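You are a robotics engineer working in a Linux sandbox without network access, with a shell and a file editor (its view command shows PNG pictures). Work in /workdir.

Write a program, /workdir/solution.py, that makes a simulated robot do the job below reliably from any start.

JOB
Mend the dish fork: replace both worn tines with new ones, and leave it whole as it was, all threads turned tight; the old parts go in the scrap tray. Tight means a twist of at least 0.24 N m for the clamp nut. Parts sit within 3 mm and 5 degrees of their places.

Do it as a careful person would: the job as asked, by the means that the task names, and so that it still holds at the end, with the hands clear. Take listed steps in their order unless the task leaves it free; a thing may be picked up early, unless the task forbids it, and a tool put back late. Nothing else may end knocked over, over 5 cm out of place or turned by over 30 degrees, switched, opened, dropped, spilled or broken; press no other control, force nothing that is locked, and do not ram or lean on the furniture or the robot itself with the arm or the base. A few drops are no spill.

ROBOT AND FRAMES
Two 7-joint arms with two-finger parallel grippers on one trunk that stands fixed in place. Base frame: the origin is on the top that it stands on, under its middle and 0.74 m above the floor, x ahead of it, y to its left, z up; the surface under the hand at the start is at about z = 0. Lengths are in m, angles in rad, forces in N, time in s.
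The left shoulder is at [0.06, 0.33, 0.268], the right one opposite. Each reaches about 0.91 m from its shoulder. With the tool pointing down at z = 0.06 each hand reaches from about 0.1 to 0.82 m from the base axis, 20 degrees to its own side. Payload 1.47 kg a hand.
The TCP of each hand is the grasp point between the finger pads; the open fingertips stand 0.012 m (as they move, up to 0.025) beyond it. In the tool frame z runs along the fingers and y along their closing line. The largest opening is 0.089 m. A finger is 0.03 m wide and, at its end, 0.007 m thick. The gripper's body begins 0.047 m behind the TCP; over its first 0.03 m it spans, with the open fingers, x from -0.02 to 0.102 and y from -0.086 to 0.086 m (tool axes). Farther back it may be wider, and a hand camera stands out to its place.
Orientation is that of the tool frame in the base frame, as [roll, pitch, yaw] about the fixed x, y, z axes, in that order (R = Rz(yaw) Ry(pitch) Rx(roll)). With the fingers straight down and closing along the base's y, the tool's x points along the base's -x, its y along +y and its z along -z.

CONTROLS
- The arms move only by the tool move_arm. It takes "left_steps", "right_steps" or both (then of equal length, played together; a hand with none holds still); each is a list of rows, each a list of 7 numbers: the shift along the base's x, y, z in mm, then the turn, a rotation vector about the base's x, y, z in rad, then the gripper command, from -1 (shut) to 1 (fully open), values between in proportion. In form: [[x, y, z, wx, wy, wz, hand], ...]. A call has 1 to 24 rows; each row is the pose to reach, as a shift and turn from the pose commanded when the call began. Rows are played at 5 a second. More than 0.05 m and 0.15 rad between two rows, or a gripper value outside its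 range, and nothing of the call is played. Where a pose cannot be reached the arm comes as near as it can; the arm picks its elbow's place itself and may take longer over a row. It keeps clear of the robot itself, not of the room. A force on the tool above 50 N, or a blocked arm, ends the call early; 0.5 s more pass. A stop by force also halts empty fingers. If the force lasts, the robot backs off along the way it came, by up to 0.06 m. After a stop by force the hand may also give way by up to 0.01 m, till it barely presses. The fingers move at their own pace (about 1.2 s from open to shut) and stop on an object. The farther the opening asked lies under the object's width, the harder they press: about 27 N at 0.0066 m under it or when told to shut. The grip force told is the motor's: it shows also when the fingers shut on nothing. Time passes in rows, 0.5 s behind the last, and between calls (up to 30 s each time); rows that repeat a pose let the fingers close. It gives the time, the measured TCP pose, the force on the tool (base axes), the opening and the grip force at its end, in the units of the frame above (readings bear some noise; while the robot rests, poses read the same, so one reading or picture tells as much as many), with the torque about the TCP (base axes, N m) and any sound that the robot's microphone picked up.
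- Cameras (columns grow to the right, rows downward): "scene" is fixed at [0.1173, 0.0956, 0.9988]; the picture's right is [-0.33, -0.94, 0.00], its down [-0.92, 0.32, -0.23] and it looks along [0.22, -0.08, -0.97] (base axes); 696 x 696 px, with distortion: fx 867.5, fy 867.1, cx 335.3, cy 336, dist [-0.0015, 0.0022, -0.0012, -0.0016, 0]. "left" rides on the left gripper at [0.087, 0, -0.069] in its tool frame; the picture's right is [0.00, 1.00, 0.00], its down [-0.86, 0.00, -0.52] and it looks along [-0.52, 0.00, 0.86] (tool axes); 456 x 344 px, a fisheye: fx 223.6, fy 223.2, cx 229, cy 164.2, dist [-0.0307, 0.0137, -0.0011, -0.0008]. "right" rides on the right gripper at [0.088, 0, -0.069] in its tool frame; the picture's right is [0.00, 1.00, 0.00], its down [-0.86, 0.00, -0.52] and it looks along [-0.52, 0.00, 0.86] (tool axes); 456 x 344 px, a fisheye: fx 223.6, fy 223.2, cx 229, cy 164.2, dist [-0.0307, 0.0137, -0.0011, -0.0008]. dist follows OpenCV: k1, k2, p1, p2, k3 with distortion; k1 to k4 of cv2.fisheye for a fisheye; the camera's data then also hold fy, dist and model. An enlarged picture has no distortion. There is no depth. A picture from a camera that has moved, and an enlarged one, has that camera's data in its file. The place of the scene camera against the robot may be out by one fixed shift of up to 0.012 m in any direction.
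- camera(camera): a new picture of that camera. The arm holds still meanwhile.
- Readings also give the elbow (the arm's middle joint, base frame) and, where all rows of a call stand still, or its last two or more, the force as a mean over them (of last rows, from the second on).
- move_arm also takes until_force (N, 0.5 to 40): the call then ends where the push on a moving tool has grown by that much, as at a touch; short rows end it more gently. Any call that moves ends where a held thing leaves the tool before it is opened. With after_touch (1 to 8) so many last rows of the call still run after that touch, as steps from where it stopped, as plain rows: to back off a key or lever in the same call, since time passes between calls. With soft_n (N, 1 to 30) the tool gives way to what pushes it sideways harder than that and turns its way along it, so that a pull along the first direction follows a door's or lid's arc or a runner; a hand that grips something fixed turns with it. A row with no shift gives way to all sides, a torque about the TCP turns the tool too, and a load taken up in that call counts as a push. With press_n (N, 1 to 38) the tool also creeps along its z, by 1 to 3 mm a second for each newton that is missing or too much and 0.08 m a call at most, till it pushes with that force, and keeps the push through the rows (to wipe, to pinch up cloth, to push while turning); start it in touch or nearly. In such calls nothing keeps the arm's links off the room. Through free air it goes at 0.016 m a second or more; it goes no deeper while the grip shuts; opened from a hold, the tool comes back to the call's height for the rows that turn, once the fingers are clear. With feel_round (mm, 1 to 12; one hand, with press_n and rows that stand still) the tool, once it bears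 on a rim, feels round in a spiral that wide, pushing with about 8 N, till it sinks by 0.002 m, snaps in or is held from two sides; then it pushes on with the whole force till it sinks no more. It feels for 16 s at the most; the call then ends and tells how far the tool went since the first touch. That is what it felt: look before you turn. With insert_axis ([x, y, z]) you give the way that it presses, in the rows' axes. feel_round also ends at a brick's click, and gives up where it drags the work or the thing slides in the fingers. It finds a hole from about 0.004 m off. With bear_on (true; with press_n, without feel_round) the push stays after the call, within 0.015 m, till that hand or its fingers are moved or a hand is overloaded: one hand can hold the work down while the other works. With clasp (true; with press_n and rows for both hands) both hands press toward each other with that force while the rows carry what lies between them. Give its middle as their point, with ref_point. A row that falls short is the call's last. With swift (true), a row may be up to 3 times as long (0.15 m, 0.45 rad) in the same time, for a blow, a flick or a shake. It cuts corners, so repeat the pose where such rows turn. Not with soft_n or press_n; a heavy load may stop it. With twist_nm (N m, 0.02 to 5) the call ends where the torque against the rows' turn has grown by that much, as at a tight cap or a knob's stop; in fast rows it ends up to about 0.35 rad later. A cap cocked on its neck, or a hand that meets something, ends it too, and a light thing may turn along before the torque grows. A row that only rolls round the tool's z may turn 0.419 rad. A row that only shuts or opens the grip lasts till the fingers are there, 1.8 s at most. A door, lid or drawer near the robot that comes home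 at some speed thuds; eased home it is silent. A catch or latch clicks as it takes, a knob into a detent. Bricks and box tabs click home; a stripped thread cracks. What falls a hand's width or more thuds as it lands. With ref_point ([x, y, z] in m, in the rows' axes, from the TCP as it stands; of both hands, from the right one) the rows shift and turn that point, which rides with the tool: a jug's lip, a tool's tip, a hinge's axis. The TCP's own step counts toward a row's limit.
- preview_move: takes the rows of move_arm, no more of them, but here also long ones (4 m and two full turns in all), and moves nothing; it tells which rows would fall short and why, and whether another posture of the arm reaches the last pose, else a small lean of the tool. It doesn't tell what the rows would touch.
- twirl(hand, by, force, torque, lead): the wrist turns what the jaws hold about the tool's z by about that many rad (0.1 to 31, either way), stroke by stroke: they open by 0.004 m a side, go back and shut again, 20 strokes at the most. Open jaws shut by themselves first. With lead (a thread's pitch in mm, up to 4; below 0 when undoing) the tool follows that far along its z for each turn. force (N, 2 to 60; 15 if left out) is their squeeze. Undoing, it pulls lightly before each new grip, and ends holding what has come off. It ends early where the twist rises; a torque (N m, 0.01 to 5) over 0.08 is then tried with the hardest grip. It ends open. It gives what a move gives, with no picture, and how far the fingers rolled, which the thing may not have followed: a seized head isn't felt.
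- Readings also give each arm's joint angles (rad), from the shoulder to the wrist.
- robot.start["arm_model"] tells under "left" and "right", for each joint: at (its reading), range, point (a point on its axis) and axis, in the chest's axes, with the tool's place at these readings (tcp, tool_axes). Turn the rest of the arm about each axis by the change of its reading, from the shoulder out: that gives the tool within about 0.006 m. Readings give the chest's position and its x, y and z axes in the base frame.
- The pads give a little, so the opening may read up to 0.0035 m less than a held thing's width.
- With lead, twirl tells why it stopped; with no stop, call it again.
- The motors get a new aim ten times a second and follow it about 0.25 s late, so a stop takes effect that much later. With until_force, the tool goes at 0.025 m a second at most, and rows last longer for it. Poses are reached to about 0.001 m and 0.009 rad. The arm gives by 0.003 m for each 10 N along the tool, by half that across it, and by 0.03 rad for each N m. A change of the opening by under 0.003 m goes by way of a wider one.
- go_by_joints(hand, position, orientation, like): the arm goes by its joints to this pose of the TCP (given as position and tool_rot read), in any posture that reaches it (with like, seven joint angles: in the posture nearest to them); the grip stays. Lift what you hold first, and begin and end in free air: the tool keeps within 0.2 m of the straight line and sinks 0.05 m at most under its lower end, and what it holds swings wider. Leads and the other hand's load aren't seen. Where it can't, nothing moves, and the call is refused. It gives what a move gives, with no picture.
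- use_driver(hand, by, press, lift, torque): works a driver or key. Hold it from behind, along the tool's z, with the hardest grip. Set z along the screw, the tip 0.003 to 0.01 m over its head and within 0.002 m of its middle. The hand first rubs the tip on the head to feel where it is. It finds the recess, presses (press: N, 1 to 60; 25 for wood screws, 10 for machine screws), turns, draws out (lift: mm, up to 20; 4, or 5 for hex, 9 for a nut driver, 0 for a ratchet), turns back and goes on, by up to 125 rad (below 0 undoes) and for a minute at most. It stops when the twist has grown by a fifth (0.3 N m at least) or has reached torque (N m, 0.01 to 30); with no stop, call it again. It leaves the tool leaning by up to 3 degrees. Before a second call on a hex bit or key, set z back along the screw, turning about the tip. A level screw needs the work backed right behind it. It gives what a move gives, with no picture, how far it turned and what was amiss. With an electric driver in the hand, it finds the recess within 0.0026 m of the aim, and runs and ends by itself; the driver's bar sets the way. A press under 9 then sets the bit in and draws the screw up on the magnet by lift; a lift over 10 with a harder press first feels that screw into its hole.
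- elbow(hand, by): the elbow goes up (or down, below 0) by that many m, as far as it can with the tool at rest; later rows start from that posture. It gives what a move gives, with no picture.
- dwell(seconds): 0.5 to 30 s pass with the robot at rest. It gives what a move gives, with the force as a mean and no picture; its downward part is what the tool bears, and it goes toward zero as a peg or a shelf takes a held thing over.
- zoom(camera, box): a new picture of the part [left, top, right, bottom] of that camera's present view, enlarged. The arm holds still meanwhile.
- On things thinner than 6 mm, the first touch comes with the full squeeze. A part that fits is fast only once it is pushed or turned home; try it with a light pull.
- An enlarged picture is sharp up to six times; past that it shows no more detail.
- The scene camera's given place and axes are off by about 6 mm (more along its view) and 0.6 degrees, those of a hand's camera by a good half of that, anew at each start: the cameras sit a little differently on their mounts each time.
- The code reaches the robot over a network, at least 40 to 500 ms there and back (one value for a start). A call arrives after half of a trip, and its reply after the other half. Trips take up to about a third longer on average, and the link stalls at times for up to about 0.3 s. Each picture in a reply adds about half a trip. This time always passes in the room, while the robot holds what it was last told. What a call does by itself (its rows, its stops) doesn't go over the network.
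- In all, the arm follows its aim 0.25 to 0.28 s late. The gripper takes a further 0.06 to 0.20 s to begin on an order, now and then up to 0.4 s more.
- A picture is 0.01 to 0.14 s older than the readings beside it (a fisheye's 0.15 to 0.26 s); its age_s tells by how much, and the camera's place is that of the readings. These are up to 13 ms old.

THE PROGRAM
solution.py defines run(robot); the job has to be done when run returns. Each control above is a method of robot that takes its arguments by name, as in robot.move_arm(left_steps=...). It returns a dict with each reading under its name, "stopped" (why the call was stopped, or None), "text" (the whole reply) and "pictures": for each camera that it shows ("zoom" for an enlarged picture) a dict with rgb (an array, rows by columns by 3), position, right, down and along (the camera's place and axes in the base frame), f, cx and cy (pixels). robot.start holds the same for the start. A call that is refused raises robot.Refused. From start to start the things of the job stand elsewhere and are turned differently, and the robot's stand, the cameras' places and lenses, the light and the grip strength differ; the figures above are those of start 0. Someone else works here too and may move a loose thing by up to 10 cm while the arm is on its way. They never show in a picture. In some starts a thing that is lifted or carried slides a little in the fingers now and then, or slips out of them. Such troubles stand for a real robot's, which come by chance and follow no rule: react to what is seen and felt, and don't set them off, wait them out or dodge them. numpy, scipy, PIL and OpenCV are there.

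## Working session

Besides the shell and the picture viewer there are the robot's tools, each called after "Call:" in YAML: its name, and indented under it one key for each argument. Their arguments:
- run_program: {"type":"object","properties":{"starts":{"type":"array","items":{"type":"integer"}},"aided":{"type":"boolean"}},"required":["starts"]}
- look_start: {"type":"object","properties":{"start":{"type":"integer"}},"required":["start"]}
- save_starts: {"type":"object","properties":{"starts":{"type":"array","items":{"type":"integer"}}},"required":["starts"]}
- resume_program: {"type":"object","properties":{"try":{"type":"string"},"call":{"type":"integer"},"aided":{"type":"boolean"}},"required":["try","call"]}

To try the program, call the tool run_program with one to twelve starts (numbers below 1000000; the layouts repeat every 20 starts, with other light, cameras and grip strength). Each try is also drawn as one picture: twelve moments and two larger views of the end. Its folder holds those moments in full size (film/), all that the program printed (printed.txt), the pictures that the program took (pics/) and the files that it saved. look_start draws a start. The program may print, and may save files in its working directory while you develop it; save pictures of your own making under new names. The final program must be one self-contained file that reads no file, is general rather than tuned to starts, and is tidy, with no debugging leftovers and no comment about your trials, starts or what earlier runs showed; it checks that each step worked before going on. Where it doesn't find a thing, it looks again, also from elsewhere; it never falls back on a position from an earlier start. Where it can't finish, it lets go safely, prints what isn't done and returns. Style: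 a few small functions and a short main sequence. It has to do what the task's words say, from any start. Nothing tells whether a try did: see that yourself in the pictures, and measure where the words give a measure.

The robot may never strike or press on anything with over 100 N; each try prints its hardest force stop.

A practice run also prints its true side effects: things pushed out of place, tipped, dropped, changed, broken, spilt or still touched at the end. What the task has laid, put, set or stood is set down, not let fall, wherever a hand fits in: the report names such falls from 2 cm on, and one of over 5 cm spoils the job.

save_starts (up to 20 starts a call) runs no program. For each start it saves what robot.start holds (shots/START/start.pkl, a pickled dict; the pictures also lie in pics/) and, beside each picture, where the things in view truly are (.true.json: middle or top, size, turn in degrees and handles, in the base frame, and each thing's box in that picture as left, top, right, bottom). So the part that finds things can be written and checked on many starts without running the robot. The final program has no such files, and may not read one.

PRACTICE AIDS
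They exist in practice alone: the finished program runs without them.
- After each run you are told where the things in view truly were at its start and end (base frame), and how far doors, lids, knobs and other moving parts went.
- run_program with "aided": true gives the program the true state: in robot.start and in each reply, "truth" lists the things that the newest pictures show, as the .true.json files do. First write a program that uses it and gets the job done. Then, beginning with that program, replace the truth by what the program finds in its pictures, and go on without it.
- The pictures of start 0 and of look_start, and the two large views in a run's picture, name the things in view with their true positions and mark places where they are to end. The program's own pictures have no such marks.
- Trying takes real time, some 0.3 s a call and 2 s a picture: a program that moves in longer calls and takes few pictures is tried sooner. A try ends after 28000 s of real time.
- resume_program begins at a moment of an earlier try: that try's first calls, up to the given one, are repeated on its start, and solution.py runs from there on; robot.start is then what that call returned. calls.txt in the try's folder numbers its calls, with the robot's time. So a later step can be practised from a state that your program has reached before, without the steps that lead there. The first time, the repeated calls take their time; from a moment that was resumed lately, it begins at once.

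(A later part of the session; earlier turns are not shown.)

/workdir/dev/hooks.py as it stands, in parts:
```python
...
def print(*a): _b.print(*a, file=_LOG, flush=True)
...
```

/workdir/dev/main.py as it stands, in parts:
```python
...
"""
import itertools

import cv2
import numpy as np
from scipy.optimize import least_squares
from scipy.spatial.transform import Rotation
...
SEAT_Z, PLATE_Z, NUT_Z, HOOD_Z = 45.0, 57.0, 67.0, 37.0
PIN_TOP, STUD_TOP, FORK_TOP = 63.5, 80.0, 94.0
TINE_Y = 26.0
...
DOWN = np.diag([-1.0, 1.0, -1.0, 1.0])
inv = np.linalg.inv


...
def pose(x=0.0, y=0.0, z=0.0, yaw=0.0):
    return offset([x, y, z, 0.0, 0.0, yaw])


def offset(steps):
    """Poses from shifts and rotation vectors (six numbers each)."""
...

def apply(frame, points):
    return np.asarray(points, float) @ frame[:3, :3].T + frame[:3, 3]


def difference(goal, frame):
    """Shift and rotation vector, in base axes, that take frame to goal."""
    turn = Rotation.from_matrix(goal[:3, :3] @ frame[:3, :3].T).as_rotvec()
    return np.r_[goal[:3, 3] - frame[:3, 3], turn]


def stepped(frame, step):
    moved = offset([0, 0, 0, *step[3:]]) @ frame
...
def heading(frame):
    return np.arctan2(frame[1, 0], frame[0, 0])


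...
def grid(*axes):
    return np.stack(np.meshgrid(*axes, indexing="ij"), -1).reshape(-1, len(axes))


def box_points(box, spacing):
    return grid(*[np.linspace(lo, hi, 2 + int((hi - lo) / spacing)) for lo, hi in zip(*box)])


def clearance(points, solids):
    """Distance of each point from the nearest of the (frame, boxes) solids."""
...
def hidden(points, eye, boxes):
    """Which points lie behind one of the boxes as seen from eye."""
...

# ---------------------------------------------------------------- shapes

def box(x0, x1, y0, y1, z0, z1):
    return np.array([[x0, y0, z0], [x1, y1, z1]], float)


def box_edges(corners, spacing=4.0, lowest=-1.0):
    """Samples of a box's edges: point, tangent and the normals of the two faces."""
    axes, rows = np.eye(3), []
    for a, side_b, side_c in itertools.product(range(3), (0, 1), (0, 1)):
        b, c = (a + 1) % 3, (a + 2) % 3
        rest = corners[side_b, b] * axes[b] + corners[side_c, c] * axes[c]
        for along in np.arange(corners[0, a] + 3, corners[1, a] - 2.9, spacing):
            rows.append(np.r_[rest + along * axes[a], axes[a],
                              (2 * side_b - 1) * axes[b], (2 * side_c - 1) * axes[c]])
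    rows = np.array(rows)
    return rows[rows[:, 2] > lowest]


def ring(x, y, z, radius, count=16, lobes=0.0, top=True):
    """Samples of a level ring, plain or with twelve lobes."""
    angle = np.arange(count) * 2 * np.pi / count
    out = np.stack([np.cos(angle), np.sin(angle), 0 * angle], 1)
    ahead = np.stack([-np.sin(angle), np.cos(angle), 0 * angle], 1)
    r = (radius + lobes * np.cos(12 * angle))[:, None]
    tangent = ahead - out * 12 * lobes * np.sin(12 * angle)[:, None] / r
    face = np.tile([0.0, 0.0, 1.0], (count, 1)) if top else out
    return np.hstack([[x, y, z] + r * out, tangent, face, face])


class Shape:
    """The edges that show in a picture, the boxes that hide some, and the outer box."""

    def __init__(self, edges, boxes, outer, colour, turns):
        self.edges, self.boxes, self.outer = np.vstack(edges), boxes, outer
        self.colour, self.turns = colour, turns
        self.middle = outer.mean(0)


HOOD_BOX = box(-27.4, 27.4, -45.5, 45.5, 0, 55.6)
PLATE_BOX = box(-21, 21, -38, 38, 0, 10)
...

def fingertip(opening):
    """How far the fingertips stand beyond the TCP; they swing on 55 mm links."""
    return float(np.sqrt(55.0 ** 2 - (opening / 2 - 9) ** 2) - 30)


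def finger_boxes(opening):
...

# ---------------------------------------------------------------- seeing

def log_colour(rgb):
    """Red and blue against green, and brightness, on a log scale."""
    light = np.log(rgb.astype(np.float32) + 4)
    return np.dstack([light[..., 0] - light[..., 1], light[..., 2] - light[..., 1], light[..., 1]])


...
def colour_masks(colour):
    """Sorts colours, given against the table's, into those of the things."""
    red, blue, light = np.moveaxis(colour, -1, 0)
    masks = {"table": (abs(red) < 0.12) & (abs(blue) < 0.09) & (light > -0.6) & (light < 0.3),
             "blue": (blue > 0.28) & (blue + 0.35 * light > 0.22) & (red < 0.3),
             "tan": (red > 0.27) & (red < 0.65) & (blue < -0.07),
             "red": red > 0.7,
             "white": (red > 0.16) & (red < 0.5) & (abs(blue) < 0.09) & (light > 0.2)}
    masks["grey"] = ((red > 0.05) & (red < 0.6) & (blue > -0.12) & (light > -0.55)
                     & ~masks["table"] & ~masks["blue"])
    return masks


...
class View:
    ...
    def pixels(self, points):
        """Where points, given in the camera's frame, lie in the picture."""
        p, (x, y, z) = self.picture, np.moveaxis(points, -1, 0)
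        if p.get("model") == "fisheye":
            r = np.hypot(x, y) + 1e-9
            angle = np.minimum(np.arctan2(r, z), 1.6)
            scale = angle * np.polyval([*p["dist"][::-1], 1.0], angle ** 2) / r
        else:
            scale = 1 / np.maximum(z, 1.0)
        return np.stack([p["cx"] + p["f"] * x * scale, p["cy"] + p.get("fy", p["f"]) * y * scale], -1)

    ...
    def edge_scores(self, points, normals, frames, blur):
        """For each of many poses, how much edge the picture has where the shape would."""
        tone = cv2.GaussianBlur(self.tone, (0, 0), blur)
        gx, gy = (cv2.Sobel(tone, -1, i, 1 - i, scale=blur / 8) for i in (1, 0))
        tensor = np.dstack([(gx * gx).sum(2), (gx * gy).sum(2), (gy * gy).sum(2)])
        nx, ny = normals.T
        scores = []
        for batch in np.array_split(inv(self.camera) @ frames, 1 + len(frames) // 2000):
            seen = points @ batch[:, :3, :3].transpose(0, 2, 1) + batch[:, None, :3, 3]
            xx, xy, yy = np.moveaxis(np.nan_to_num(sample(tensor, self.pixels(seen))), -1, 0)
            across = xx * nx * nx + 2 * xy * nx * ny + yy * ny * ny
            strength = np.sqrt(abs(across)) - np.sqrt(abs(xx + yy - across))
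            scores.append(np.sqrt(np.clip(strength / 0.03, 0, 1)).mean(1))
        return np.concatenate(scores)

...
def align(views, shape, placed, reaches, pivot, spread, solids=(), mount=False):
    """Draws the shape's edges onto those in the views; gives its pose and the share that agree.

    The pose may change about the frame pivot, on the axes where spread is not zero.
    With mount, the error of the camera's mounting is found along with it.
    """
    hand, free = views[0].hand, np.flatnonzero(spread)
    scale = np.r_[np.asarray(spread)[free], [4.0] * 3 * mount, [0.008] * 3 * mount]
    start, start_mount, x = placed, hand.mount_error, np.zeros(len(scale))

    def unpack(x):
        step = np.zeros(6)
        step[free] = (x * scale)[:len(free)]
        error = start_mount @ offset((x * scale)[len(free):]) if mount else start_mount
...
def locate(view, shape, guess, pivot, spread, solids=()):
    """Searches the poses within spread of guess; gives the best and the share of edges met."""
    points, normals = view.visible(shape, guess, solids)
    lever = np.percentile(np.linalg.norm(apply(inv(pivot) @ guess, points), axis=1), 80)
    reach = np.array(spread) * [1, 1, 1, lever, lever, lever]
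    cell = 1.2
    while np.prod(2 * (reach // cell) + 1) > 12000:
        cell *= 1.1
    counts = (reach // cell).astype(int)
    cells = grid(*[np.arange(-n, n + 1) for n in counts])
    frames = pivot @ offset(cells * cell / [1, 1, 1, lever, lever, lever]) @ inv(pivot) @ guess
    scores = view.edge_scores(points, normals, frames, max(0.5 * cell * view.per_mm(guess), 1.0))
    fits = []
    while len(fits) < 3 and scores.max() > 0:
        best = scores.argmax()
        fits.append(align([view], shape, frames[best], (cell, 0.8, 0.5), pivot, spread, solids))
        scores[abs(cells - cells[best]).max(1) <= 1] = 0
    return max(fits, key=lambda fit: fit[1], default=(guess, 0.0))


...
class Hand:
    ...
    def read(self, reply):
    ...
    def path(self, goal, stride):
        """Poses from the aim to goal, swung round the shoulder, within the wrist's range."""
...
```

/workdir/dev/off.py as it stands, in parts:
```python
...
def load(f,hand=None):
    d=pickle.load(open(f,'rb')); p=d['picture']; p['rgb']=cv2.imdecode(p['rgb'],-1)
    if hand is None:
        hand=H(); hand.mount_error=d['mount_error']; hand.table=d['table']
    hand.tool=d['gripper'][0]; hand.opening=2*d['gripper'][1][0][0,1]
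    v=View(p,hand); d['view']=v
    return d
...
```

View /workdir/tmp/a.png

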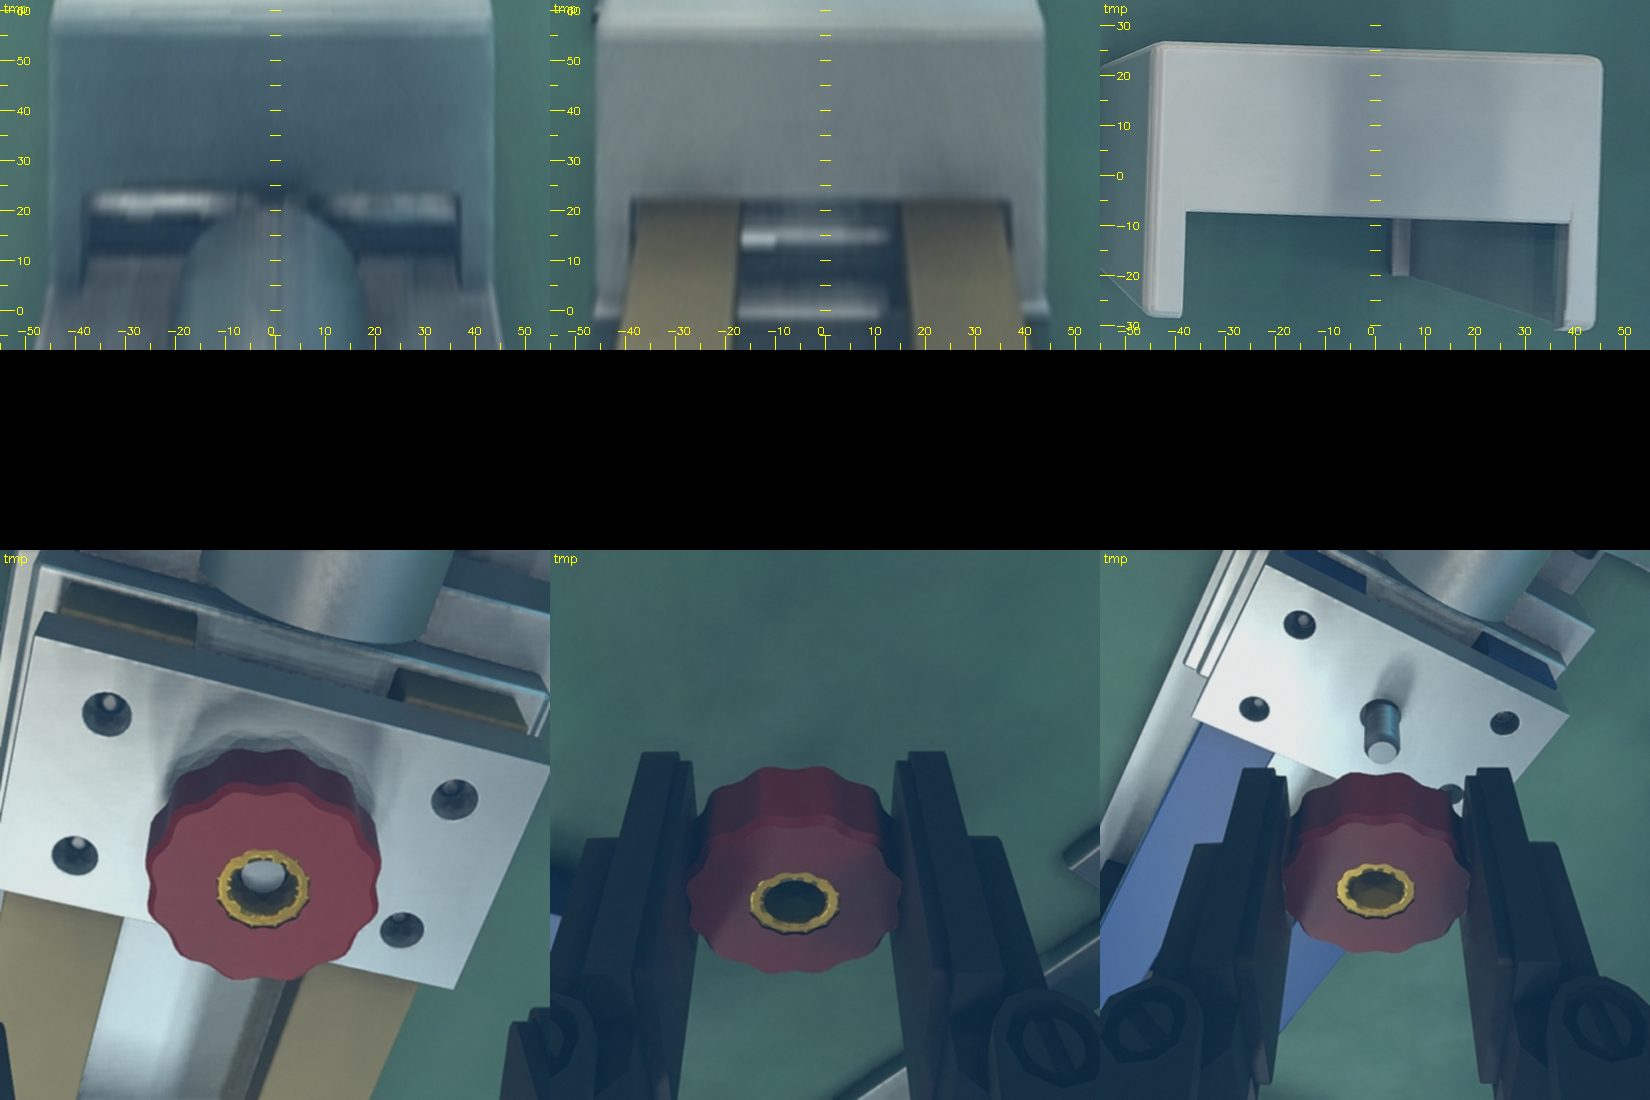

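```bash
cd /workdir; sed -n '/^tighten_nut/,$p' runs/014_start10/log.txt | sed -E 's/ q \[.*ez [0-9.]+//' | cut -c1-330 | tail -n +9 | head -50; echo; sed -n '/^tighten_nut/,$p' runs/014_start4/log.txt | sed -E 's/ q \[.*ez [0-9.]+//' | cut -c1-330 | grep -A7 -m2 "fit .* NUT" | tail -9
```

```text
    #215 526s move l [ 438.  -139.7   26.9] rot 0.001 0.000 -0.901 o 31.0 g 28 F [-0.3, -0.5, -0.2] Tz -0.02  
    #216 529s move l [ 438.1 -140.3   55.5] rot 0.001 0.000 -0.901 o 31.0 g 28 F [0.0, -0.5, -0.2] Tz 0.0  
    #217 530s move l [ 438.2 -141.5  141.4] rot 0.001 0.002 -0.901 o 31.0 g 28 F [-0.4, -0.1, -0.1] Tz 0.0  
    #218 532s move l [ 299.3 -100.4  142.1] rot -0.004 0.000 -1.061 o 31.0 g 28 F [-0.5, 1.0, -1.2] Tz 0.02  
    #219 533s move l [ 297.7 -100.2  129.2] rot 0.002 -0.007 -1.070 o 31.0 g 28 F [0.4, 0.2, -0.6] Tz 0.01  
  fit 55 NUT (297.9,-99.3,103.0 yaw 73.4 tilt 0.4) share 0.81 d [ 0.55  0.78  0.68  0.03  0.52 -0.31] cpu 0.5
    #221 535s move l [ 297.2 -100.6  109. ] rot 0.009 -0.003 -1.070 o 31.0 g 28 F [0.2, 0.4, -0.4] Tz -0.01  
    #222 536s move l [ 297.2 -100.7  109.3] rot 0.009 -0.003 -1.070 o 31.0 g 28 F [0.0, -0.6, -0.8] Tz -0.02  
    #223 537s move l [ 296.  -101.1  109. ] rot 0.009 -0.004 -1.061 o 31.0 g 28 F [-0.6, -0.1, -0.6] Tz 0.03  
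    #224 538s move l [ 296.5 -100.3  107.9] rot 0.009 -0.004 -1.061 o 31.0 g 27 F [0.2, 0.6, -0.8] Tz 0.0  
    #225 539s move l [ 296.1 -101.3  108.9] rot 0.009 -0.003 -1.070 o 31.0 g 28 F [1.3, 0.6, 0.4] Tz -0.01  
    #226 541s move l [ 296.1 -101.2  107.1] rot 0.009 -0.002 -1.070 o 31.0 g 28 F [0.2, -0.5, -0.2] Tz 0.01 {'until_force': 4.0} ['stopped in row 5 (left hand): the force on the tool changed ']
nut rests at 13.88742976788535
    #227 606s twir l [296.1 -99.9 103.5] rot 0.002 0.011 2.426 o 46.1 g 0 F [-0.5, 0.8, -0.6] Tz -0.01 {'by': 30.787608005179976, 'lead': 1.25, 'torque': 0.36} ['fingers rolled: 18.5', 'strokes: 7']
 10.287429767885357
    #228 670s twir l [295.8 -99.4 100.5] rot -0.001 0.011 1.888 o 47.2 g 0 F [-0.1, -0.9, 0.1] Tz 0.01 {'by': 30.787608005179976, 'lead': 1.25, 'torque': 0.36} ['fingers rolled: 16.232', 'strokes: 6']
 7.287429767885357
    #229 708s twir l [296.3 -99.8  99.4] rot 0.011 0.003 2.768 o 47.2 g 0 F [0.1, 0.7, 0.6] Tz -0.02 {'by': 30.787608005179976, 'lead': 1.25, 'torque': 0.36} ['fingers rolled: 5.428', 'strokes: 4', 'stopped: the twist at the wrist rose to the torque asked for']
the twist at the wrist rose to the torque asked for 6.187429767885362
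    #230 710s move l [295.4 -99.4 159.3] rot 0.011 0.003 2.770 o 47.2 g 0 F [0.7, -0.7, -0.2] Tz -0.02  
  fit 56 NUT (296.9,-100.0,68.4 yaw 85.0 tilt 0.0) share 0.81 d [-0.    0.    1.42  0.    0.   -5.17] cpu 0.4
nut (np.float64(1.4154201019368173), np.float64(0.09024533515781243))
fit hood [sim 710 real 1045]
pick hood [sim 710 real 1045]
    #232 715s move l [ 183.3 -133.3  145.1] rot 0.007 -0.005 -0.997 o 71.8 g 0 F [-0.2, -0.6, -0.5] Tz -0.02  
    #233 717s move l [ 136.8 -140.3  138.9] rot -0.002 -0.004 0.003 o 71.8 g 0 F [-0.3, -0.1, 0.9] Tz 0.03  
    #234 718s elbo l [ 136.8 -140.3  139. ] rot -0.002 -0.004 0.002 o 71.8 g 0 F [-0.4, 0.7, -0.1] Tz -0.01 {'by': 0.3} ['left hand out of reach, approached as far as the arm can: row 1']
    #235 719s move l [ 135.4 -138.5  113.4] rot 0.001 0.003 0.002 o 71.8 g 0 F [-0.2, -0.5, 0.5] Tz -0.01  
  fit 57 HOOD (136.9,-139.8,0.0 yaw 90.2 tilt 0.0) share 0.87 d [ 0.56 -0.24  0.    0.    0.    0.09] cpu 0.4
    #237 722s move l [ 136.9 -140.1   73.4] rot -0.002 0.003 0.002 o 71.8 g 0 F [0.5, 0.6, 0.3] Tz 0.0  
    #238 723s move l [ 137.  -139.9   52.6] rot 0.001 0.003 0.002 o 71.8 g 0 F [0.1, 0.0, 0.6] Tz 0.03 {'until_force': 5} 
    #239 725s move l [ 137.1 -140.2   52.7] rot -0.002 0.003 0.002 o 55.2 g 28 F [0.2, 0.2, -0.4] Tz 0.02  
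    #240 728s move l [ 137.6 -140.2   80.1] rot -0.002 0.003 0.002 o 55.2 g 28 F [0.1, -0.1, 0.1] Tz 0.0  
place hood [sim 728 real 1067]
    #241 729s move l [ 138.1 -139.9  166.8] rot -0.002 0.003 0.004 o 55.2 g 28 F [-0.3, -0.2, -0.3] Tz 0.0  
    #242 731s move l [297.1 -98.8 169.2] rot -0.002 0.003 0.002 o 55.2 g 27 F [0.7, 0.1, -0.1] Tz 0.0  
    #243 732s move l [297.  -99.  159.4] rot -0.002 0.003 0.002 o 55.2 g 28 F [-0.5, 0.2, -1.0] Tz -0.01  
  fit 58 HOOD (296.2,-99.3,106.5 yaw 90.2 tilt 0.1) share 0.91 d [-0.56 -0.68 -0.24  0.05  0.07  0.07] cpu 0.5
    #245 734s move l [297.4 -99.2 140.2] rot -0.004 -0.004 0.002 o 55.2 g 28 F [0.8, 0.3, -0.2] Tz -0.03  
    #246 738s move l [ 297.4 -100.8  100.8] rot -0.002 -0.004 0.002 o 55.2 g 28 F [-0.2, -0.2, -1.0] Tz -0.01 {'until_force': 22} 
    #247 741s move l [ 297.3 -100.7   94.9] rot 0.007 0.007 0.000 o 55.2 g 27 F [-0.7, 1.2, -1.1] Tz 0.01 {'until_force': 22} ['stopped in row 9 (left hand): the force on the tool changed ']
TROUBLE the hood stopped 5 mm short of its place
    #250 743s move l [296.9 -99.9 125. ] rot -0.006 0.002 0.000 o 55.2 g 28 F [-0.8, -0.5, 0.0] Tz 0.0  
fit hood [sim 743 real 1100]
pick hood [sim 743 real 1100]
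place hood [sim 743 real 1100]
    #251 744s move l [298.  -99.6 161.2] rot -0.009 -0.007 0.000 o 55.2 g 28 F [-0.1, -0.6, -0.6] Tz 0.01  
  fit 60 HOOD (297.7,-100.5,107.9 yaw 90.3 tilt 1.0) share 0.83 d [-0.07 -0.27 -0.32 -0.38  1.13  0.2 ] cpu 0.5
    #253 746s move l [ 295.6 -100.1  142. ] rot -0.005 -0.019 0.000 o 55.2 g 27 F [-0.1, 0.4, 0.6] Tz 0.02  
    #254 747s move l [296.9 -99.9 141.9] rot 0.004 -0.023 0.000 o 55.2 g 27 F [-0.2, -0.2, -0.1] Tz 0.02  

    #235 552s move l [297.1  99.5 129. ] rot 0.002 0.004 -0.771 o 30.9 g 27 F [-0.7, 0.4, 0.6] Tz 0.02  
  fit 57 NUT (296.0,101.4,106.6 yaw 120.8 tilt 2.1) share 0.80 d [-0.56  1.18  4.09  1.34  1.27 -0.  ] cpu 0.5
    #237 554s move l [296.6  99.7 105.1] rot 0.007 -0.033 -0.771 o 30.9 g 28 F [0.0, 0.4, -0.8] Tz -0.02  
    #238 556s move l [297.3  99.3 102.2] rot 0.007 -0.033 -0.771 o 30.9 g 28 F [-0.3, 0.7, 0.4] Tz 0.03 {'until_force': 4.0} ['stopped in row 5 (left hand): the force on the tool changed ']
nut rests at 12.732843612975799
    #239 584s twir l [300.8 106.6 103. ] rot 0.019 -0.033 -0.417 o 23.6 g 28 F [-0.2, -0.5, 0.2] Tz 0.01 {'by': 30.787608005179976, 'lead': 1.25, 'torque': 0.36} ['fingers rolled: 2.793', 'strokes: 2', 'stopped: the grip shut on nothing']
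the grip shut on nothing 13.532843612975796
    #240 586s move l [300.3 106.6 163.2] rot 0.022 -0.037 -0.417 o 23.0 g 0 F [-0.9, 0.1, 0.2] Tz 0.01  
  fit 58 NUT (296.2,101.1,61.5 yaw 97.8 tilt 0.0) share 0.28 d [ 0.    0.   -5.52  0.    0.    7.62] cpu 0.3
```

```bash
cd /workdir; cp dev/main.py dev/main_v2.py; cp dev/off.py dev/off_v2.py; python - <<'E'
s=open('dev/main.py').read()
head=s[:s.index('# ---------------------------------------------------------------- shapes')]
head=head.replace('import itertools\n','import itertools\nfrom collections import namedtuple\n')
head=head.replace('from scipy.optimize','from scipy.ndimage import gaussian_filter, map_coordinates\nfrom scipy.optimize')
head=head.replace('inv = np.linalg.inv\n','FACES = np.vstack([np.eye(3), -np.eye(3)])\ninv = np.linalg.inv\n')
head=head.replace('''def apply(frame, points):
    return np.asarray(points, float) @ frame[:3, :3].T + frame[:3, 3]
''','''def apply(frame, points):
    return np.asarray(points, float) @ frame[:3, :3].T + frame[:3, 3]


def apply_all(frames, points):
    return points @ frames[:, :3, :3].transpose(0, 2, 1) + frames[:, None, :3, 3]


def unit(vectors):
    return vectors / (np.linalg.norm(vectors, axis=-1, keepdims=True) + 1e-9)
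''')
shapes='''# ---------------------------------------------------------------- shapes

def box(x0, x1, y0, y1, z0, z1):
    return np.array([[x0, y0, z0], [x1, y1, z1]], float)


def box_edges(corners, spacing=4.0, lowest=-1.0, rounding=0.0):
    """Samples of a box's edges: point, tangent, the normals of the two faces, and rounding."""
    axes, rows = np.eye(3), []
    for a, side_b, side_c in itertools.product(range(3), (0, 1), (0, 1)):
        b, c = (a + 1) % 3, (a + 2) % 3
        rest = corners[side_b, b] * axes[b] + corners[side_c, c] * axes[c]
        for along in np.arange(corners[0, a] + 3, corners[1, a] - 2.9, spacing):
            rows.append(np.r_[rest + along * axes[a], axes[a],
                              (2 * side_b - 1) * axes[b], (2 * side_c - 1) * axes[c], rounding])
    rows = np.array(rows)
    return rows[rows[:, 2] > lowest]


def ring(x, y, z, radius, face=1, count=16, lobes=0.0, rounding=None):
    """Samples of a circle on the upper or lower face; with rounding, of that face's lobed rim."""
    angle = np.arange(count) * 2 * np.pi / count
    out = np.stack([np.cos(angle), np.sin(angle), 0 * angle], 1)
    normal = np.tile([0.0, 0.0, face], (count, 1))
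    r = (radius - lobes * np.cos(12 * angle))[:, None]
    tangent = unit(np.cross([0, 0, 1], out) + out * 12 * lobes * np.sin(12 * angle)[:, None] / r)
    other = normal if rounding is None else np.cross(tangent, [0, 0, 1])
    return np.hstack([[x, y, z] + r * out, tangent, normal, other, np.full((count, 1), rounding or 0.0)])


def hood_edges():
    """A rounded shell, open below, with a notch in each long side."""
    shell, notch = box_edges(HOOD_BOX, rounding=2.0), box_edges(NOTCH, lowest=1)
    shell = shell[(shell[:, 2] > 1) | (abs(shell[:, 1]) > NOTCH[1, 1])]
    notch = notch[notch[:, 3] == 0]
    notch[:, 6:12] = np.tile(np.sign(notch[:, :3]) * [1, 0, 0], 2)
    return [shell, notch]


class Shape:
    """The edges that show in a picture, the boxes that hide some, and the outer box.

    The fingers can close on the box body. The shape is the same in each of its twins' poses.
    """

    def __init__(self, edges, boxes, outer, colour, turns=1, flips=1, body=None):
        self.edges, self.boxes, self.outer, self.colour = np.vstack(edges), boxes, outer, colour
        self.middle, self.body = outer.mean(0), boxes[0] if body is None else body
        self.twins = [pose(*self.middle, 2 * np.pi * turn / turns) @ offset([0, 0, 0, np.pi * flip, 0, 0])
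                      @ pose(*-self.middle) for flip in range(flips) for turn in range(turns)]

    def lying(self, up):
        """Its pose with its own direction up on top, on the level 0 and centred on the origin."""
        frame = np.eye(4)
        frame[:3, :3] = Rotation.align_vectors([[0, 0, 1]], [up])[0].as_matrix()
        corners = apply(frame, box_points(self.outer, np.inf))
        return pose(*-corners.mean(0)[:2], -corners[:, 2].min()) @ frame


HOOD_BOX = box(-27.5, 27.5, -45.5, 45.5, 0, 56)
NOTCH = box(-27.5, 27.5, -38, 38, 0, 22)
PLATE_BOX = box(-21, 21, -38, 38, 0, 10)
NUT_BOX = box(-15.5, 15.5, -15.5, 15.5, 0, 17)
TINE_BOX = box(-22, 200, -10, 10, 0, 17)
TINE_BAR = box(-22, 200, -10, 10, 0, 12)
TINE_LIP = box(190, 200, -10, 10, 0, 17)
TRAY_BOX = box(-135, 135, -60, 60, 0, 30)
TRAY_WALLS = [box(-135, 135, y, y + 4, 0, 30) for y in (-60, 56)] + \\
             [box(x, x + 4, -60, 60, 0, 30) for x in (-135, 131)]
BASE_PLATE = box(-99.6, 170, -49.5, 49.5, 0, 5)
TABS = box(-71.6, -48.3, -71.5, 71.5, 0, 5)
BLOCK = box(-33.6, 27.7, -45.3, 45.3, 5, HOOD_Z)
REST = box(142.5, 157.8, -41.8, 41.8, 5, SEAT_Z)
STAND = [BASE_PLATE, TABS, BLOCK, REST, box(-24, 24, -43, 43, 5, SEAT_Z),
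         box(-77, -69, -46, 46, 5, FORK_TOP), box(-69, -54, -36, 36, 8, 82),
         box(-54, -27.6, -18, 18, 28, 65), box(-4, 4, -4, 4, 5, STUD_TOP)]

TINE_EDGES = [box_edges(TINE_BAR, 6.0)] + [ring(x, 0, z, 3.2, face, 24)
                                           for x in (-12, 12) for z, face in ((0, -1), (12, 1))]
HOLES = [(0, 0, 4.7)] + [(x, y, 3.2) for x in (-12, 12) for y in (-TINE_Y, TINE_Y)]
HOOD = Shape(hood_edges(), [box(-26.5, 26.5, -44.5, 44.5, 22, 55)], HOOD_BOX, "white", 2,
             body=box(-27.5, 27.5, -45.5, 45.5, 22, 56))
PLATE = Shape([box_edges(PLATE_BOX)] + [ring(x, y, 5 + 5 * face, radius, face)
                                        for x, y, radius in HOLES for face in (1, -1)],
              [PLATE_BOX], PLATE_BOX, "grey", 2, 2)
NUT = Shape([ring(0, 0, 17, 15.2, 1, 72, 0.6, 1.2), ring(0, 0, 5, 15.2, -1, 72, 0.6, 1.2),
             ring(0, 0, 17, 4.7, 1, 24), ring(0, 0, 17, 6.3, 1, 24), ring(0, 0, 0, 7, -1, 24, rounding=0.0),
             ring(0, 0, 0, 4.7, -1, 24)], [box(-11, 11, -11, 11, 5, 16)], NUT_BOX, "red", 12,
            body=box(-15.5, 15.5, -15.5, 15.5, 5, 17))
NEW_TINE = Shape(TINE_EDGES, [TINE_BAR, TINE_LIP], TINE_BOX, "blue")
WORN_TINE = Shape(TINE_EDGES, [TINE_BAR, TINE_LIP], TINE_BOX, "tan")
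TRAY = Shape([box_edges(TRAY_BOX, 8.0, lowest=29)], TRAY_WALLS, TRAY_BOX, "red", 2)


def whole_fork():
    """The fork as it stands at first, with its hood and tines on."""
    tines = [TINE_BAR + [0, y, SEAT_Z] for y in (-TINE_Y, TINE_Y)]
    edges = [box_edges(b, 5.0, lowest=b[1, 2] - 1) for b in (BASE_PLATE, TABS, BLOCK, REST)]
    hood = box_edges(HOOD_BOX + [0, 0, HOOD_Z], 3.0, HOOD_Z + 1, rounding=2.0)
    return Shape(edges + [hood], STAND + tines + [HOOD.boxes[0] + [0, 0, HOOD_Z]],
                 box(-100, 170, -72, 72, 0, FORK_TOP), "tan")


'''
grip=s[s.index('def fingertip'):s.index('# ---------------------------------------------------------------- seeing')]
open('dev/p0.py','w').write(head+shapes+grip)
E
cat > dev/p1.py <<'E'
# ---------------------------------------------------------------- seeing

def log_colour(rgb):
    """Red and blue against green, and brightness, on a log scale."""
    light = np.log(rgb.astype(np.float32) + 4)
    return np.dstack([light[..., 0] - light[..., 1], light[..., 2] - light[..., 1], light[..., 1]])


def table_colour(rgb):
    """The colour of the green table top in this camera."""
    colour = log_colour(rgb).reshape(-1, 3)
    colour = colour[colour[:, 2] > 4]
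    greenest = np.median(colour[np.argsort(colour[:, 0] + 2 * colour[:, 1])[:len(colour) // 10]], 0)
    return np.median(colour[(abs(colour - greenest)[:, :2] < 0.1).all(1)], 0)


def colour_masks(colour):
    """Sorts colours, given against the table's, into those of the things."""
    red, blue, light = np.moveaxis(colour, -1, 0)
    masks = {"table": (abs(red) < 0.12) & (abs(blue) < 0.09) & (light > -0.6) & (light < 0.3),
             "blue": (blue > 0.28) & (blue + 0.35 * light > 0.22) & (red < 0.3),
             "tan": (red > 0.27) & (red < 0.65) & (blue < -0.07),
             "red": red > 0.7,
             "white": (red > 0.16) & (red < 0.5) & (abs(blue) < 0.09) & (light > 0.2)}
    masks["grey"] = ((red > 0.05) & (red < 0.6) & (blue > -0.12) & (light > -0.55)
                     & ~masks["table"] & ~masks["blue"])
    return masks


def sample(image, pixels):
    pixels = pixels.astype(np.float32)
    return cv2.remap(image, pixels[..., 0], pixels[..., 1], cv2.INTER_LINEAR,
                     borderMode=cv2.BORDER_CONSTANT, borderValue=(np.nan,) * 3)


def level_grid(centre, radius, z, cell):
    """Points on a level plane in square cells, rows along x."""
    steps = np.arange(-radius, radius + 1, cell)
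    return grid(centre[0] + steps, centre[1] + steps, [z]).reshape(len(steps), -1, 3)


class View:
    """A picture of a hand's camera, with where the hand and its fingers were."""

    def __init__(self, picture, hand):
        self.picture, self.hand, self.tool = picture, hand, hand.tool
        self.gripper = (hand.tool, finger_boxes(hand.opening))
        self.tone = cv2.GaussianBlur(np.sqrt(picture["rgb"].astype(np.float32) / 255), (0, 0), 0.8)

    @property
    def camera(self):
        return self.tool @ self.hand.mount

    def pixels(self, points):
        """Where points, given in the camera's frame, lie in the picture."""
        p, (x, y, z) = self.picture, np.moveaxis(points, -1, 0)
        if p.get("model") == "fisheye":
            r = np.hypot(x, y) + 1e-9
            angle = np.minimum(np.arctan2(r, z), 1.6)
            scale = angle * np.polyval([*p["dist"][::-1], 1.0], angle ** 2) / r
        else:
            scale = 1 / np.maximum(z, 1.0)
        return np.stack([p["cx"] + p["f"] * x * scale, p["cy"] + p.get("fy", p["f"]) * y * scale], -1)

    def project(self, edges, frames):
        """For each pose: the edge samples' pixels, their normals there, and which face the camera."""
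        relative = inv(self.camera) @ frames
        pixels = self.pixels(apply_all(relative, edges[:, :3]))
        tangent = self.pixels(apply_all(relative, edges[:, :3] + 0.1 * edges[:, 3:6])) - pixels
        rays = inv(relative)[:, None, :3, 3] - edges[:, :3]
        facing = np.maximum((rays * edges[:, 6:9]).sum(2), (rays * edges[:, 9:12]).sum(2)) > 0
        return pixels, unit(tangent[..., ::-1] * [-1, 1]), facing

    def colours(self, points):
        """The colour masks at rows of points."""
        pixels = self.pixels(apply(inv(self.camera), points))
        return colour_masks(sample(log_colour(self.picture["rgb"]), pixels) - self.hand.table)

    def evidence(self, shape, points):
        """1 where a point shows in the shape's colour, -1 where bare table shows."""
        masks = self.colours(points)
        return masks[shape.colour].astype(np.float32) - masks["table"]

    def visible(self, shape, placed, solids):
        """The shape's edge samples that this view should show, rounded edges where they are seen."""
        eye, edges = apply(inv(placed), self.camera[:3, 3]), shape.edges.copy()
        points, tangent, first, second, rounding = np.split(edges, [3, 6, 9, 12], axis=1)
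        outline = unit(np.cross(tangent, eye - points))
        outline *= np.sign((outline * (first + second)).sum(1, keepdims=True))
        crease = np.minimum(((eye - points) * first).sum(1), ((eye - points) * second).sum(1)) > 0
        points += rounding * (np.where(crease[:, None], unit(first + second), outline) - first - second)
        (pixels,), _, (facing,) = self.project(edges, placed[None])
        inside = ((pixels > 3) & (pixels < np.array(self.tone.shape[1::-1]) - 4)).all(1)
        edges = edges[facing & inside]
        for frame, boxes in [(placed, shape.boxes), self.gripper, *solids]:
            local = inv(frame) @ placed
            edges = edges[~hidden(apply(local, edges[:, :3]), apply(local, eye), boxes)]
        return edges

    def per_mm(self, point):
        return self.picture["f"] / max(apply(inv(self.camera), point)[2], 60.0)

    def edge_scores(self, edges, frames, blur):
        """For each of many poses, how much edge the picture has where the shape would."""
        blur = max(blur * self.per_mm(frames[0, :3, 3]), 1.0)
        tone = cv2.GaussianBlur(self.tone, (0, 0), blur)
        gx, gy = (cv2.Sobel(tone, -1, i, 1 - i, scale=blur / 8) for i in (1, 0))
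        tensor = np.dstack([(gx * gx).sum(2), (gx * gy).sum(2), (gy * gy).sum(2)])
        scores = []
        for batch in np.array_split(frames, 1 + len(frames) // 500):
            pixels, normals, facing = self.project(edges, batch)
            xx, xy, yy = np.moveaxis(np.nan_to_num(sample(tensor, pixels)), -1, 0)
            nx, ny = np.moveaxis(normals, -1, 0)
            across = xx * nx * nx + 2 * xy * nx * ny + yy * ny * ny
            strength = np.sqrt(abs(across)) - np.sqrt(abs(xx + yy - across))
            scores.append((np.sqrt(np.clip(strength / 0.03, 0, 1)) * facing).sum(1) / (facing.sum(1) + 1))
        return np.concatenate(scores)

    def edges_near(self, edges, placed, reach):
        """The picture's edge across each sample, up to about reach mm off: place, normal, weight."""
        (pixels,), (normals,), _ = self.project(edges, placed[None])
        reach = max(reach * self.per_mm(placed[:3, 3]), 1.5)
        steps = np.arange(-2 * reach, 2 * reach + 0.1, 0.25)
        profile = sample(self.tone, pixels[:, None] + steps[:, None] * normals[:, None])
        slope = np.nan_to_num(np.linalg.norm(profile[:, 6:] - profile[:, :-6], axis=2))
        peak = (slope[:, 1:-1] >= slope[:, 2:]) & (slope[:, 1:-1] > slope[:, :-2])
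        slope, steps = slope[:, 1:-1] * peak, steps[4:-4]
        best = (slope * np.exp(-(steps / reach) ** 2)).argmax(1)
        strength = slope[np.arange(len(best)), best]
        return pixels + steps[best, None] * normals, normals, np.clip(strength / 0.04 - 0.2, 0, 1)


def spot(views, shape, centre, radius, z):
    """Rough poses of upright things with the shape's colour and outline on the level z, best first."""
    cell, size = 3.0, shape.outer[1] - shape.outer[0]
    points = level_grid(centre, radius, z + 0.7 * size[2], cell)
    evidence = np.clip(sum(view.evidence(shape, points) for view in views), -1, 1)
    around_origin = level_grid((0, 0), cell * int(size.max() / 4), 0, cell)
    best, turn = np.full(evidence.shape, -9.0), np.zeros(evidence.shape)
    for yaw in np.arange(0, np.pi, 8 / size.max()):
        beyond = (abs(apply(pose(yaw=-yaw), around_origin)) - size / 2)[..., :2].max(-1)
        inner, around = beyond < 0, (beyond > 1.5) & (beyond < 12)
        kernel = (inner / inner.sum() - around / around.sum()).astype(np.float32)
        score = cv2.filter2D(evidence, -1, kernel, borderType=cv2.BORDER_CONSTANT)
        turn[score > best] = yaw
        best = np.maximum(best, score)
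    best[cv2.blur((evidence > 0).astype(np.float32), (5, 5)) < 0.05] -= 0.3
    found = []
    while best.max() > 0.75 and len(found) < 4:
        index = np.unravel_index(best.argmax(), best.shape)
        middle = pose(*points[index][:2], z, turn[index])
        found.append(middle @ pose(-shape.middle[0]))
        best[(abs(apply(inv(middle), points)[..., :2]) < 0.75 * size[:2]).all(-1)] = -9
    return found


def align(views, shape, placed, reaches, pivot, spread, solids=(), mount=False):
    """Draws the shape's edges onto those in the views; gives its pose and the share that agree.

    The pose may change about the frame pivot, on the axes where spread is not zero.
    With mount, the camera's place on the hand is found along with it.
    """
    hand, free = views[0].hand, np.flatnonzero(spread)
    scale = np.r_[np.asarray(spread)[free], [4.0] * 3 * mount, [0.008] * 3 * mount]
    start, start_mount, x = placed, hand.mount, np.zeros(len(scale))

    def unpack(x):
        step = np.zeros(6)
        step[free] = (x * scale)[:len(free)]
        camera = start_mount @ offset((x * scale)[len(free):]) if mount else start_mount
        return pivot @ offset(step) @ inv(pivot) @ start, camera

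    def misses(x):
        frame, camera = unpack(x)
        return np.concatenate([
            ((view.pixels(apply(inv(view.tool @ camera) @ frame, edges[:, :3])) - found) * normals).sum(1)
            / per_mm for view, per_mm, edges, found, normals, _ in pairs])

    for reach in reaches:
        seen = [(view, view.visible(shape, placed, solids)) for view in views]
        pairs = [(view, view.per_mm(start[:3, 3]), edges, *view.edges_near(edges, placed, reach))
                 for view, edges in seen if len(edges) > 20]
        if not pairs:
            return start, 0.0
        weight = np.concatenate([pair[-1] for pair in pairs])
        x = least_squares(lambda x: np.r_[misses(x) * weight, 0.3 * x], x,
                          loss="cauchy", f_scale=reach / 3, max_nfev=8).x
        placed, hand.mount = unpack(x)
    return placed, float(np.mean((abs(misses(x)) < 0.45) & (weight > 0.1)))


def locate(view, shape, guess, pivot, spread, solids=()):
    """Searches the poses within spread of guess; gives the best and the share of edges met."""
    edges = view.visible(shape, guess, solids)
    if len(edges) <= 20:
        return guess, 0.0
    lever = np.percentile(np.linalg.norm(apply(inv(pivot) @ guess, edges[:, :3]), axis=1), 80)
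    levers, cell = np.array([1, 1, 1, lever, lever, lever]), 1.2
    while np.prod(2 * (levers * spread // cell) + 1) > 8000:
        cell *= 1.1
    cells = grid(*[np.arange(-n, n + 1) for n in levers * spread // cell])
    frames = pivot @ offset(cells * cell / levers) @ inv(pivot) @ guess
    scores, fits = view.edge_scores(edges, frames, cell / 2), []
    while len(fits) < 3 and scores.max() > 0:
        best = scores.argmax()
        fits.append(align([view], shape, frames[best], (cell, 0.8, 0.5), pivot, spread, solids))
        scores[abs(cells - cells[best]).max(1) <= 1] = 0
    return max(fits, key=lambda fit: fit[1], default=(guess, 0.0))


def hunt(views, shape, last, solids):
    """Finds a thing that lies any way up near its last pose; gives the pose and the share of edges met.

    Random poses are bred by how well colour and edges agree with them in all the views.
    """
    random, cell, middle = np.random.default_rng(), 4.0, pose(*shape.middle)
    voxels = np.stack([level_grid((last @ middle)[:, 3], 220, z, cell) for z in np.arange(0, 150, cell)], 2)
    flat = voxels.reshape(len(voxels), -1, 3)
    field = np.mean([view.evidence(shape, flat) for view in views], 0).ravel()
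    field[clearance(flat.reshape(-1, 3), solids) == 0] = -1
    field = gaussian_filter(field.reshape(voxels.shape[:3]), 0.7)
    edges = shape.edges[::1 + len(shape.edges) // 130]
    inner, corners = edges[::2, :3] - 2 * (edges[::2, 6:9] + edges[::2, 9:12]), box_points(shape.outer, np.inf)
    quarters = offset(np.c_[np.zeros((24, 3)), Rotation.create_group("O").as_rotvec()])
    lever = np.r_[1, 1, 1, np.linalg.norm(np.cross(np.eye(3), shape.outer[1] - shape.middle), axis=1)]

    likely = np.clip(field.ravel() - 0.3, 1e-4, 1) ** 3
    starts = flat.reshape(-1, 3)[random.choice(len(likely), 20000, p=likely / likely.sum())]
    yaws = random.uniform(-np.pi, np.pi, (len(starts), 1)) * [0, 0, 1]
    frames = offset(np.c_[starts, yaws]) @ random.choice(quarters, len(starts)) @ inv(middle)
    frames[::2, 2, 3] = -99
    frames[:3000] = last @ middle @ offset(random.normal(size=(3000, 6)) * 12 / lever) @ inv(middle)
    for step in (12, 9, 7, 5, 4, 3, 2.5, 2, 1.5):
        frames[:, 2, 3] -= np.minimum(apply_all(frames, corners)[..., 2].min(1), 0)
        cells = (apply_all(frames, inner) - voxels[0, 0, 0]) / cell
        scores = map_coordinates(field, np.moveaxis(cells, -1, 0), order=1).mean(1)
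        fair = np.argsort(-scores)[:3000]
        scores = scores[fair] + 2 * np.mean([view.edge_scores(edges, frames[fair], step / 3) for view in views], 0)
        frames = frames[fair[np.argsort(-scores)]]
        niches = np.round(apply_all(frames, corners[:3]).reshape(len(frames), -1) / 12)
        best = frames[np.sort(np.unique(niches, axis=0, return_index=True)[1])[:150]]
        steps = random.normal(size=(4500, 6)) * random.uniform(0, step, (4500, 1)) / lever
        turns = np.where(random.random((4500, 1, 1)) < 0.2, random.choice(quarters, 4500), np.eye(4))
        frames = np.vstack([best, best[(150 * random.random(4500) ** 2).astype(int) % len(best)]
                            @ middle @ offset(steps) @ turns @ inv(middle)])
    fits = [align(views, shape, frame, (2.5, 1.5, 1.0, 0.7), frame @ middle, (6, 6, 6, 0.2, 0.2, 0.2), solids)
            for frame in [last, *best[:8]]]
    return max(fits, key=lambda fit: fit[1])


def solve_mount(views, guesses, shape):
    """The fork's pose and the camera's place on the hand that fit all views at once."""
    hand = views[0].hand
    rows = np.vstack([np.hstack([view.camera[:3, :3], -np.eye(3)[:, :2]]) for view in views])
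    fit = np.linalg.lstsq(rows, -np.concatenate([guess[:3, 3] for guess in guesses]), rcond=None)[0]
    hand.mount = hand.mount @ pose(*fit[:3])
    fork = pose(*fit[3:], 0, np.angle(sum(np.exp(1j * heading(guess)) for guess in guesses)))
    return align(views, shape, fork, (1.5, 1.0, 0.7, 0.5), fork, (5, 5, 0, 0, 0, 0.03), mount=True)


E
cat dev/p0.py dev/p1.py > tmp/m01.py; python - <<'E'
import sys,pickle,glob; sys.path.insert(0,'tmp'); sys.path.insert(0,'dev')
import m01, main_v2, numpy as np, cv2
np.set_printoptions(precision=3,suppress=True)
w=0
for s in range(20):
    st=pickle.load(open(f'shots/{s}/start.pkl','rb'))
    for side in ('left','right'):
        rgb=st['pictures'][side]['rgb']; a=main_v2.table_colour(rgb); b=m01.table_colour(rgb)
        if a is None or (abs(a-b)>[.02,.02,.06]).any(): print(s,side,a,b)
print(len(m01.HOOD.edges),len(m01.NUT.edges),len(m01.PLATE.edges),len(m01.NEW_TINE.edges))
print(m01.NEW_TINE.lying([0,0,-1]), m01.HOOD.lying([1,0,0]))
E
```

```text
1 right [-0.358 -0.021  4.99 ] [-0.378 -0.007  4.949]
5 left [-0.338 -0.029  4.875] [-0.353 -0.008  4.836]
210 240 280 264
[[-1.  0. -0. 89.]
 [ 0.  1.  0.  0.]
 [ 0.  0. -1. 17.]
 [ 0.  0.  0.  1.]] [[ 0.   0.  -1.  28. ]
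 [ 0.   1.   0.   0. ]
 [ 1.   0.   0.  27.5]
 [ 0.   0.   0.   1. ]]
```

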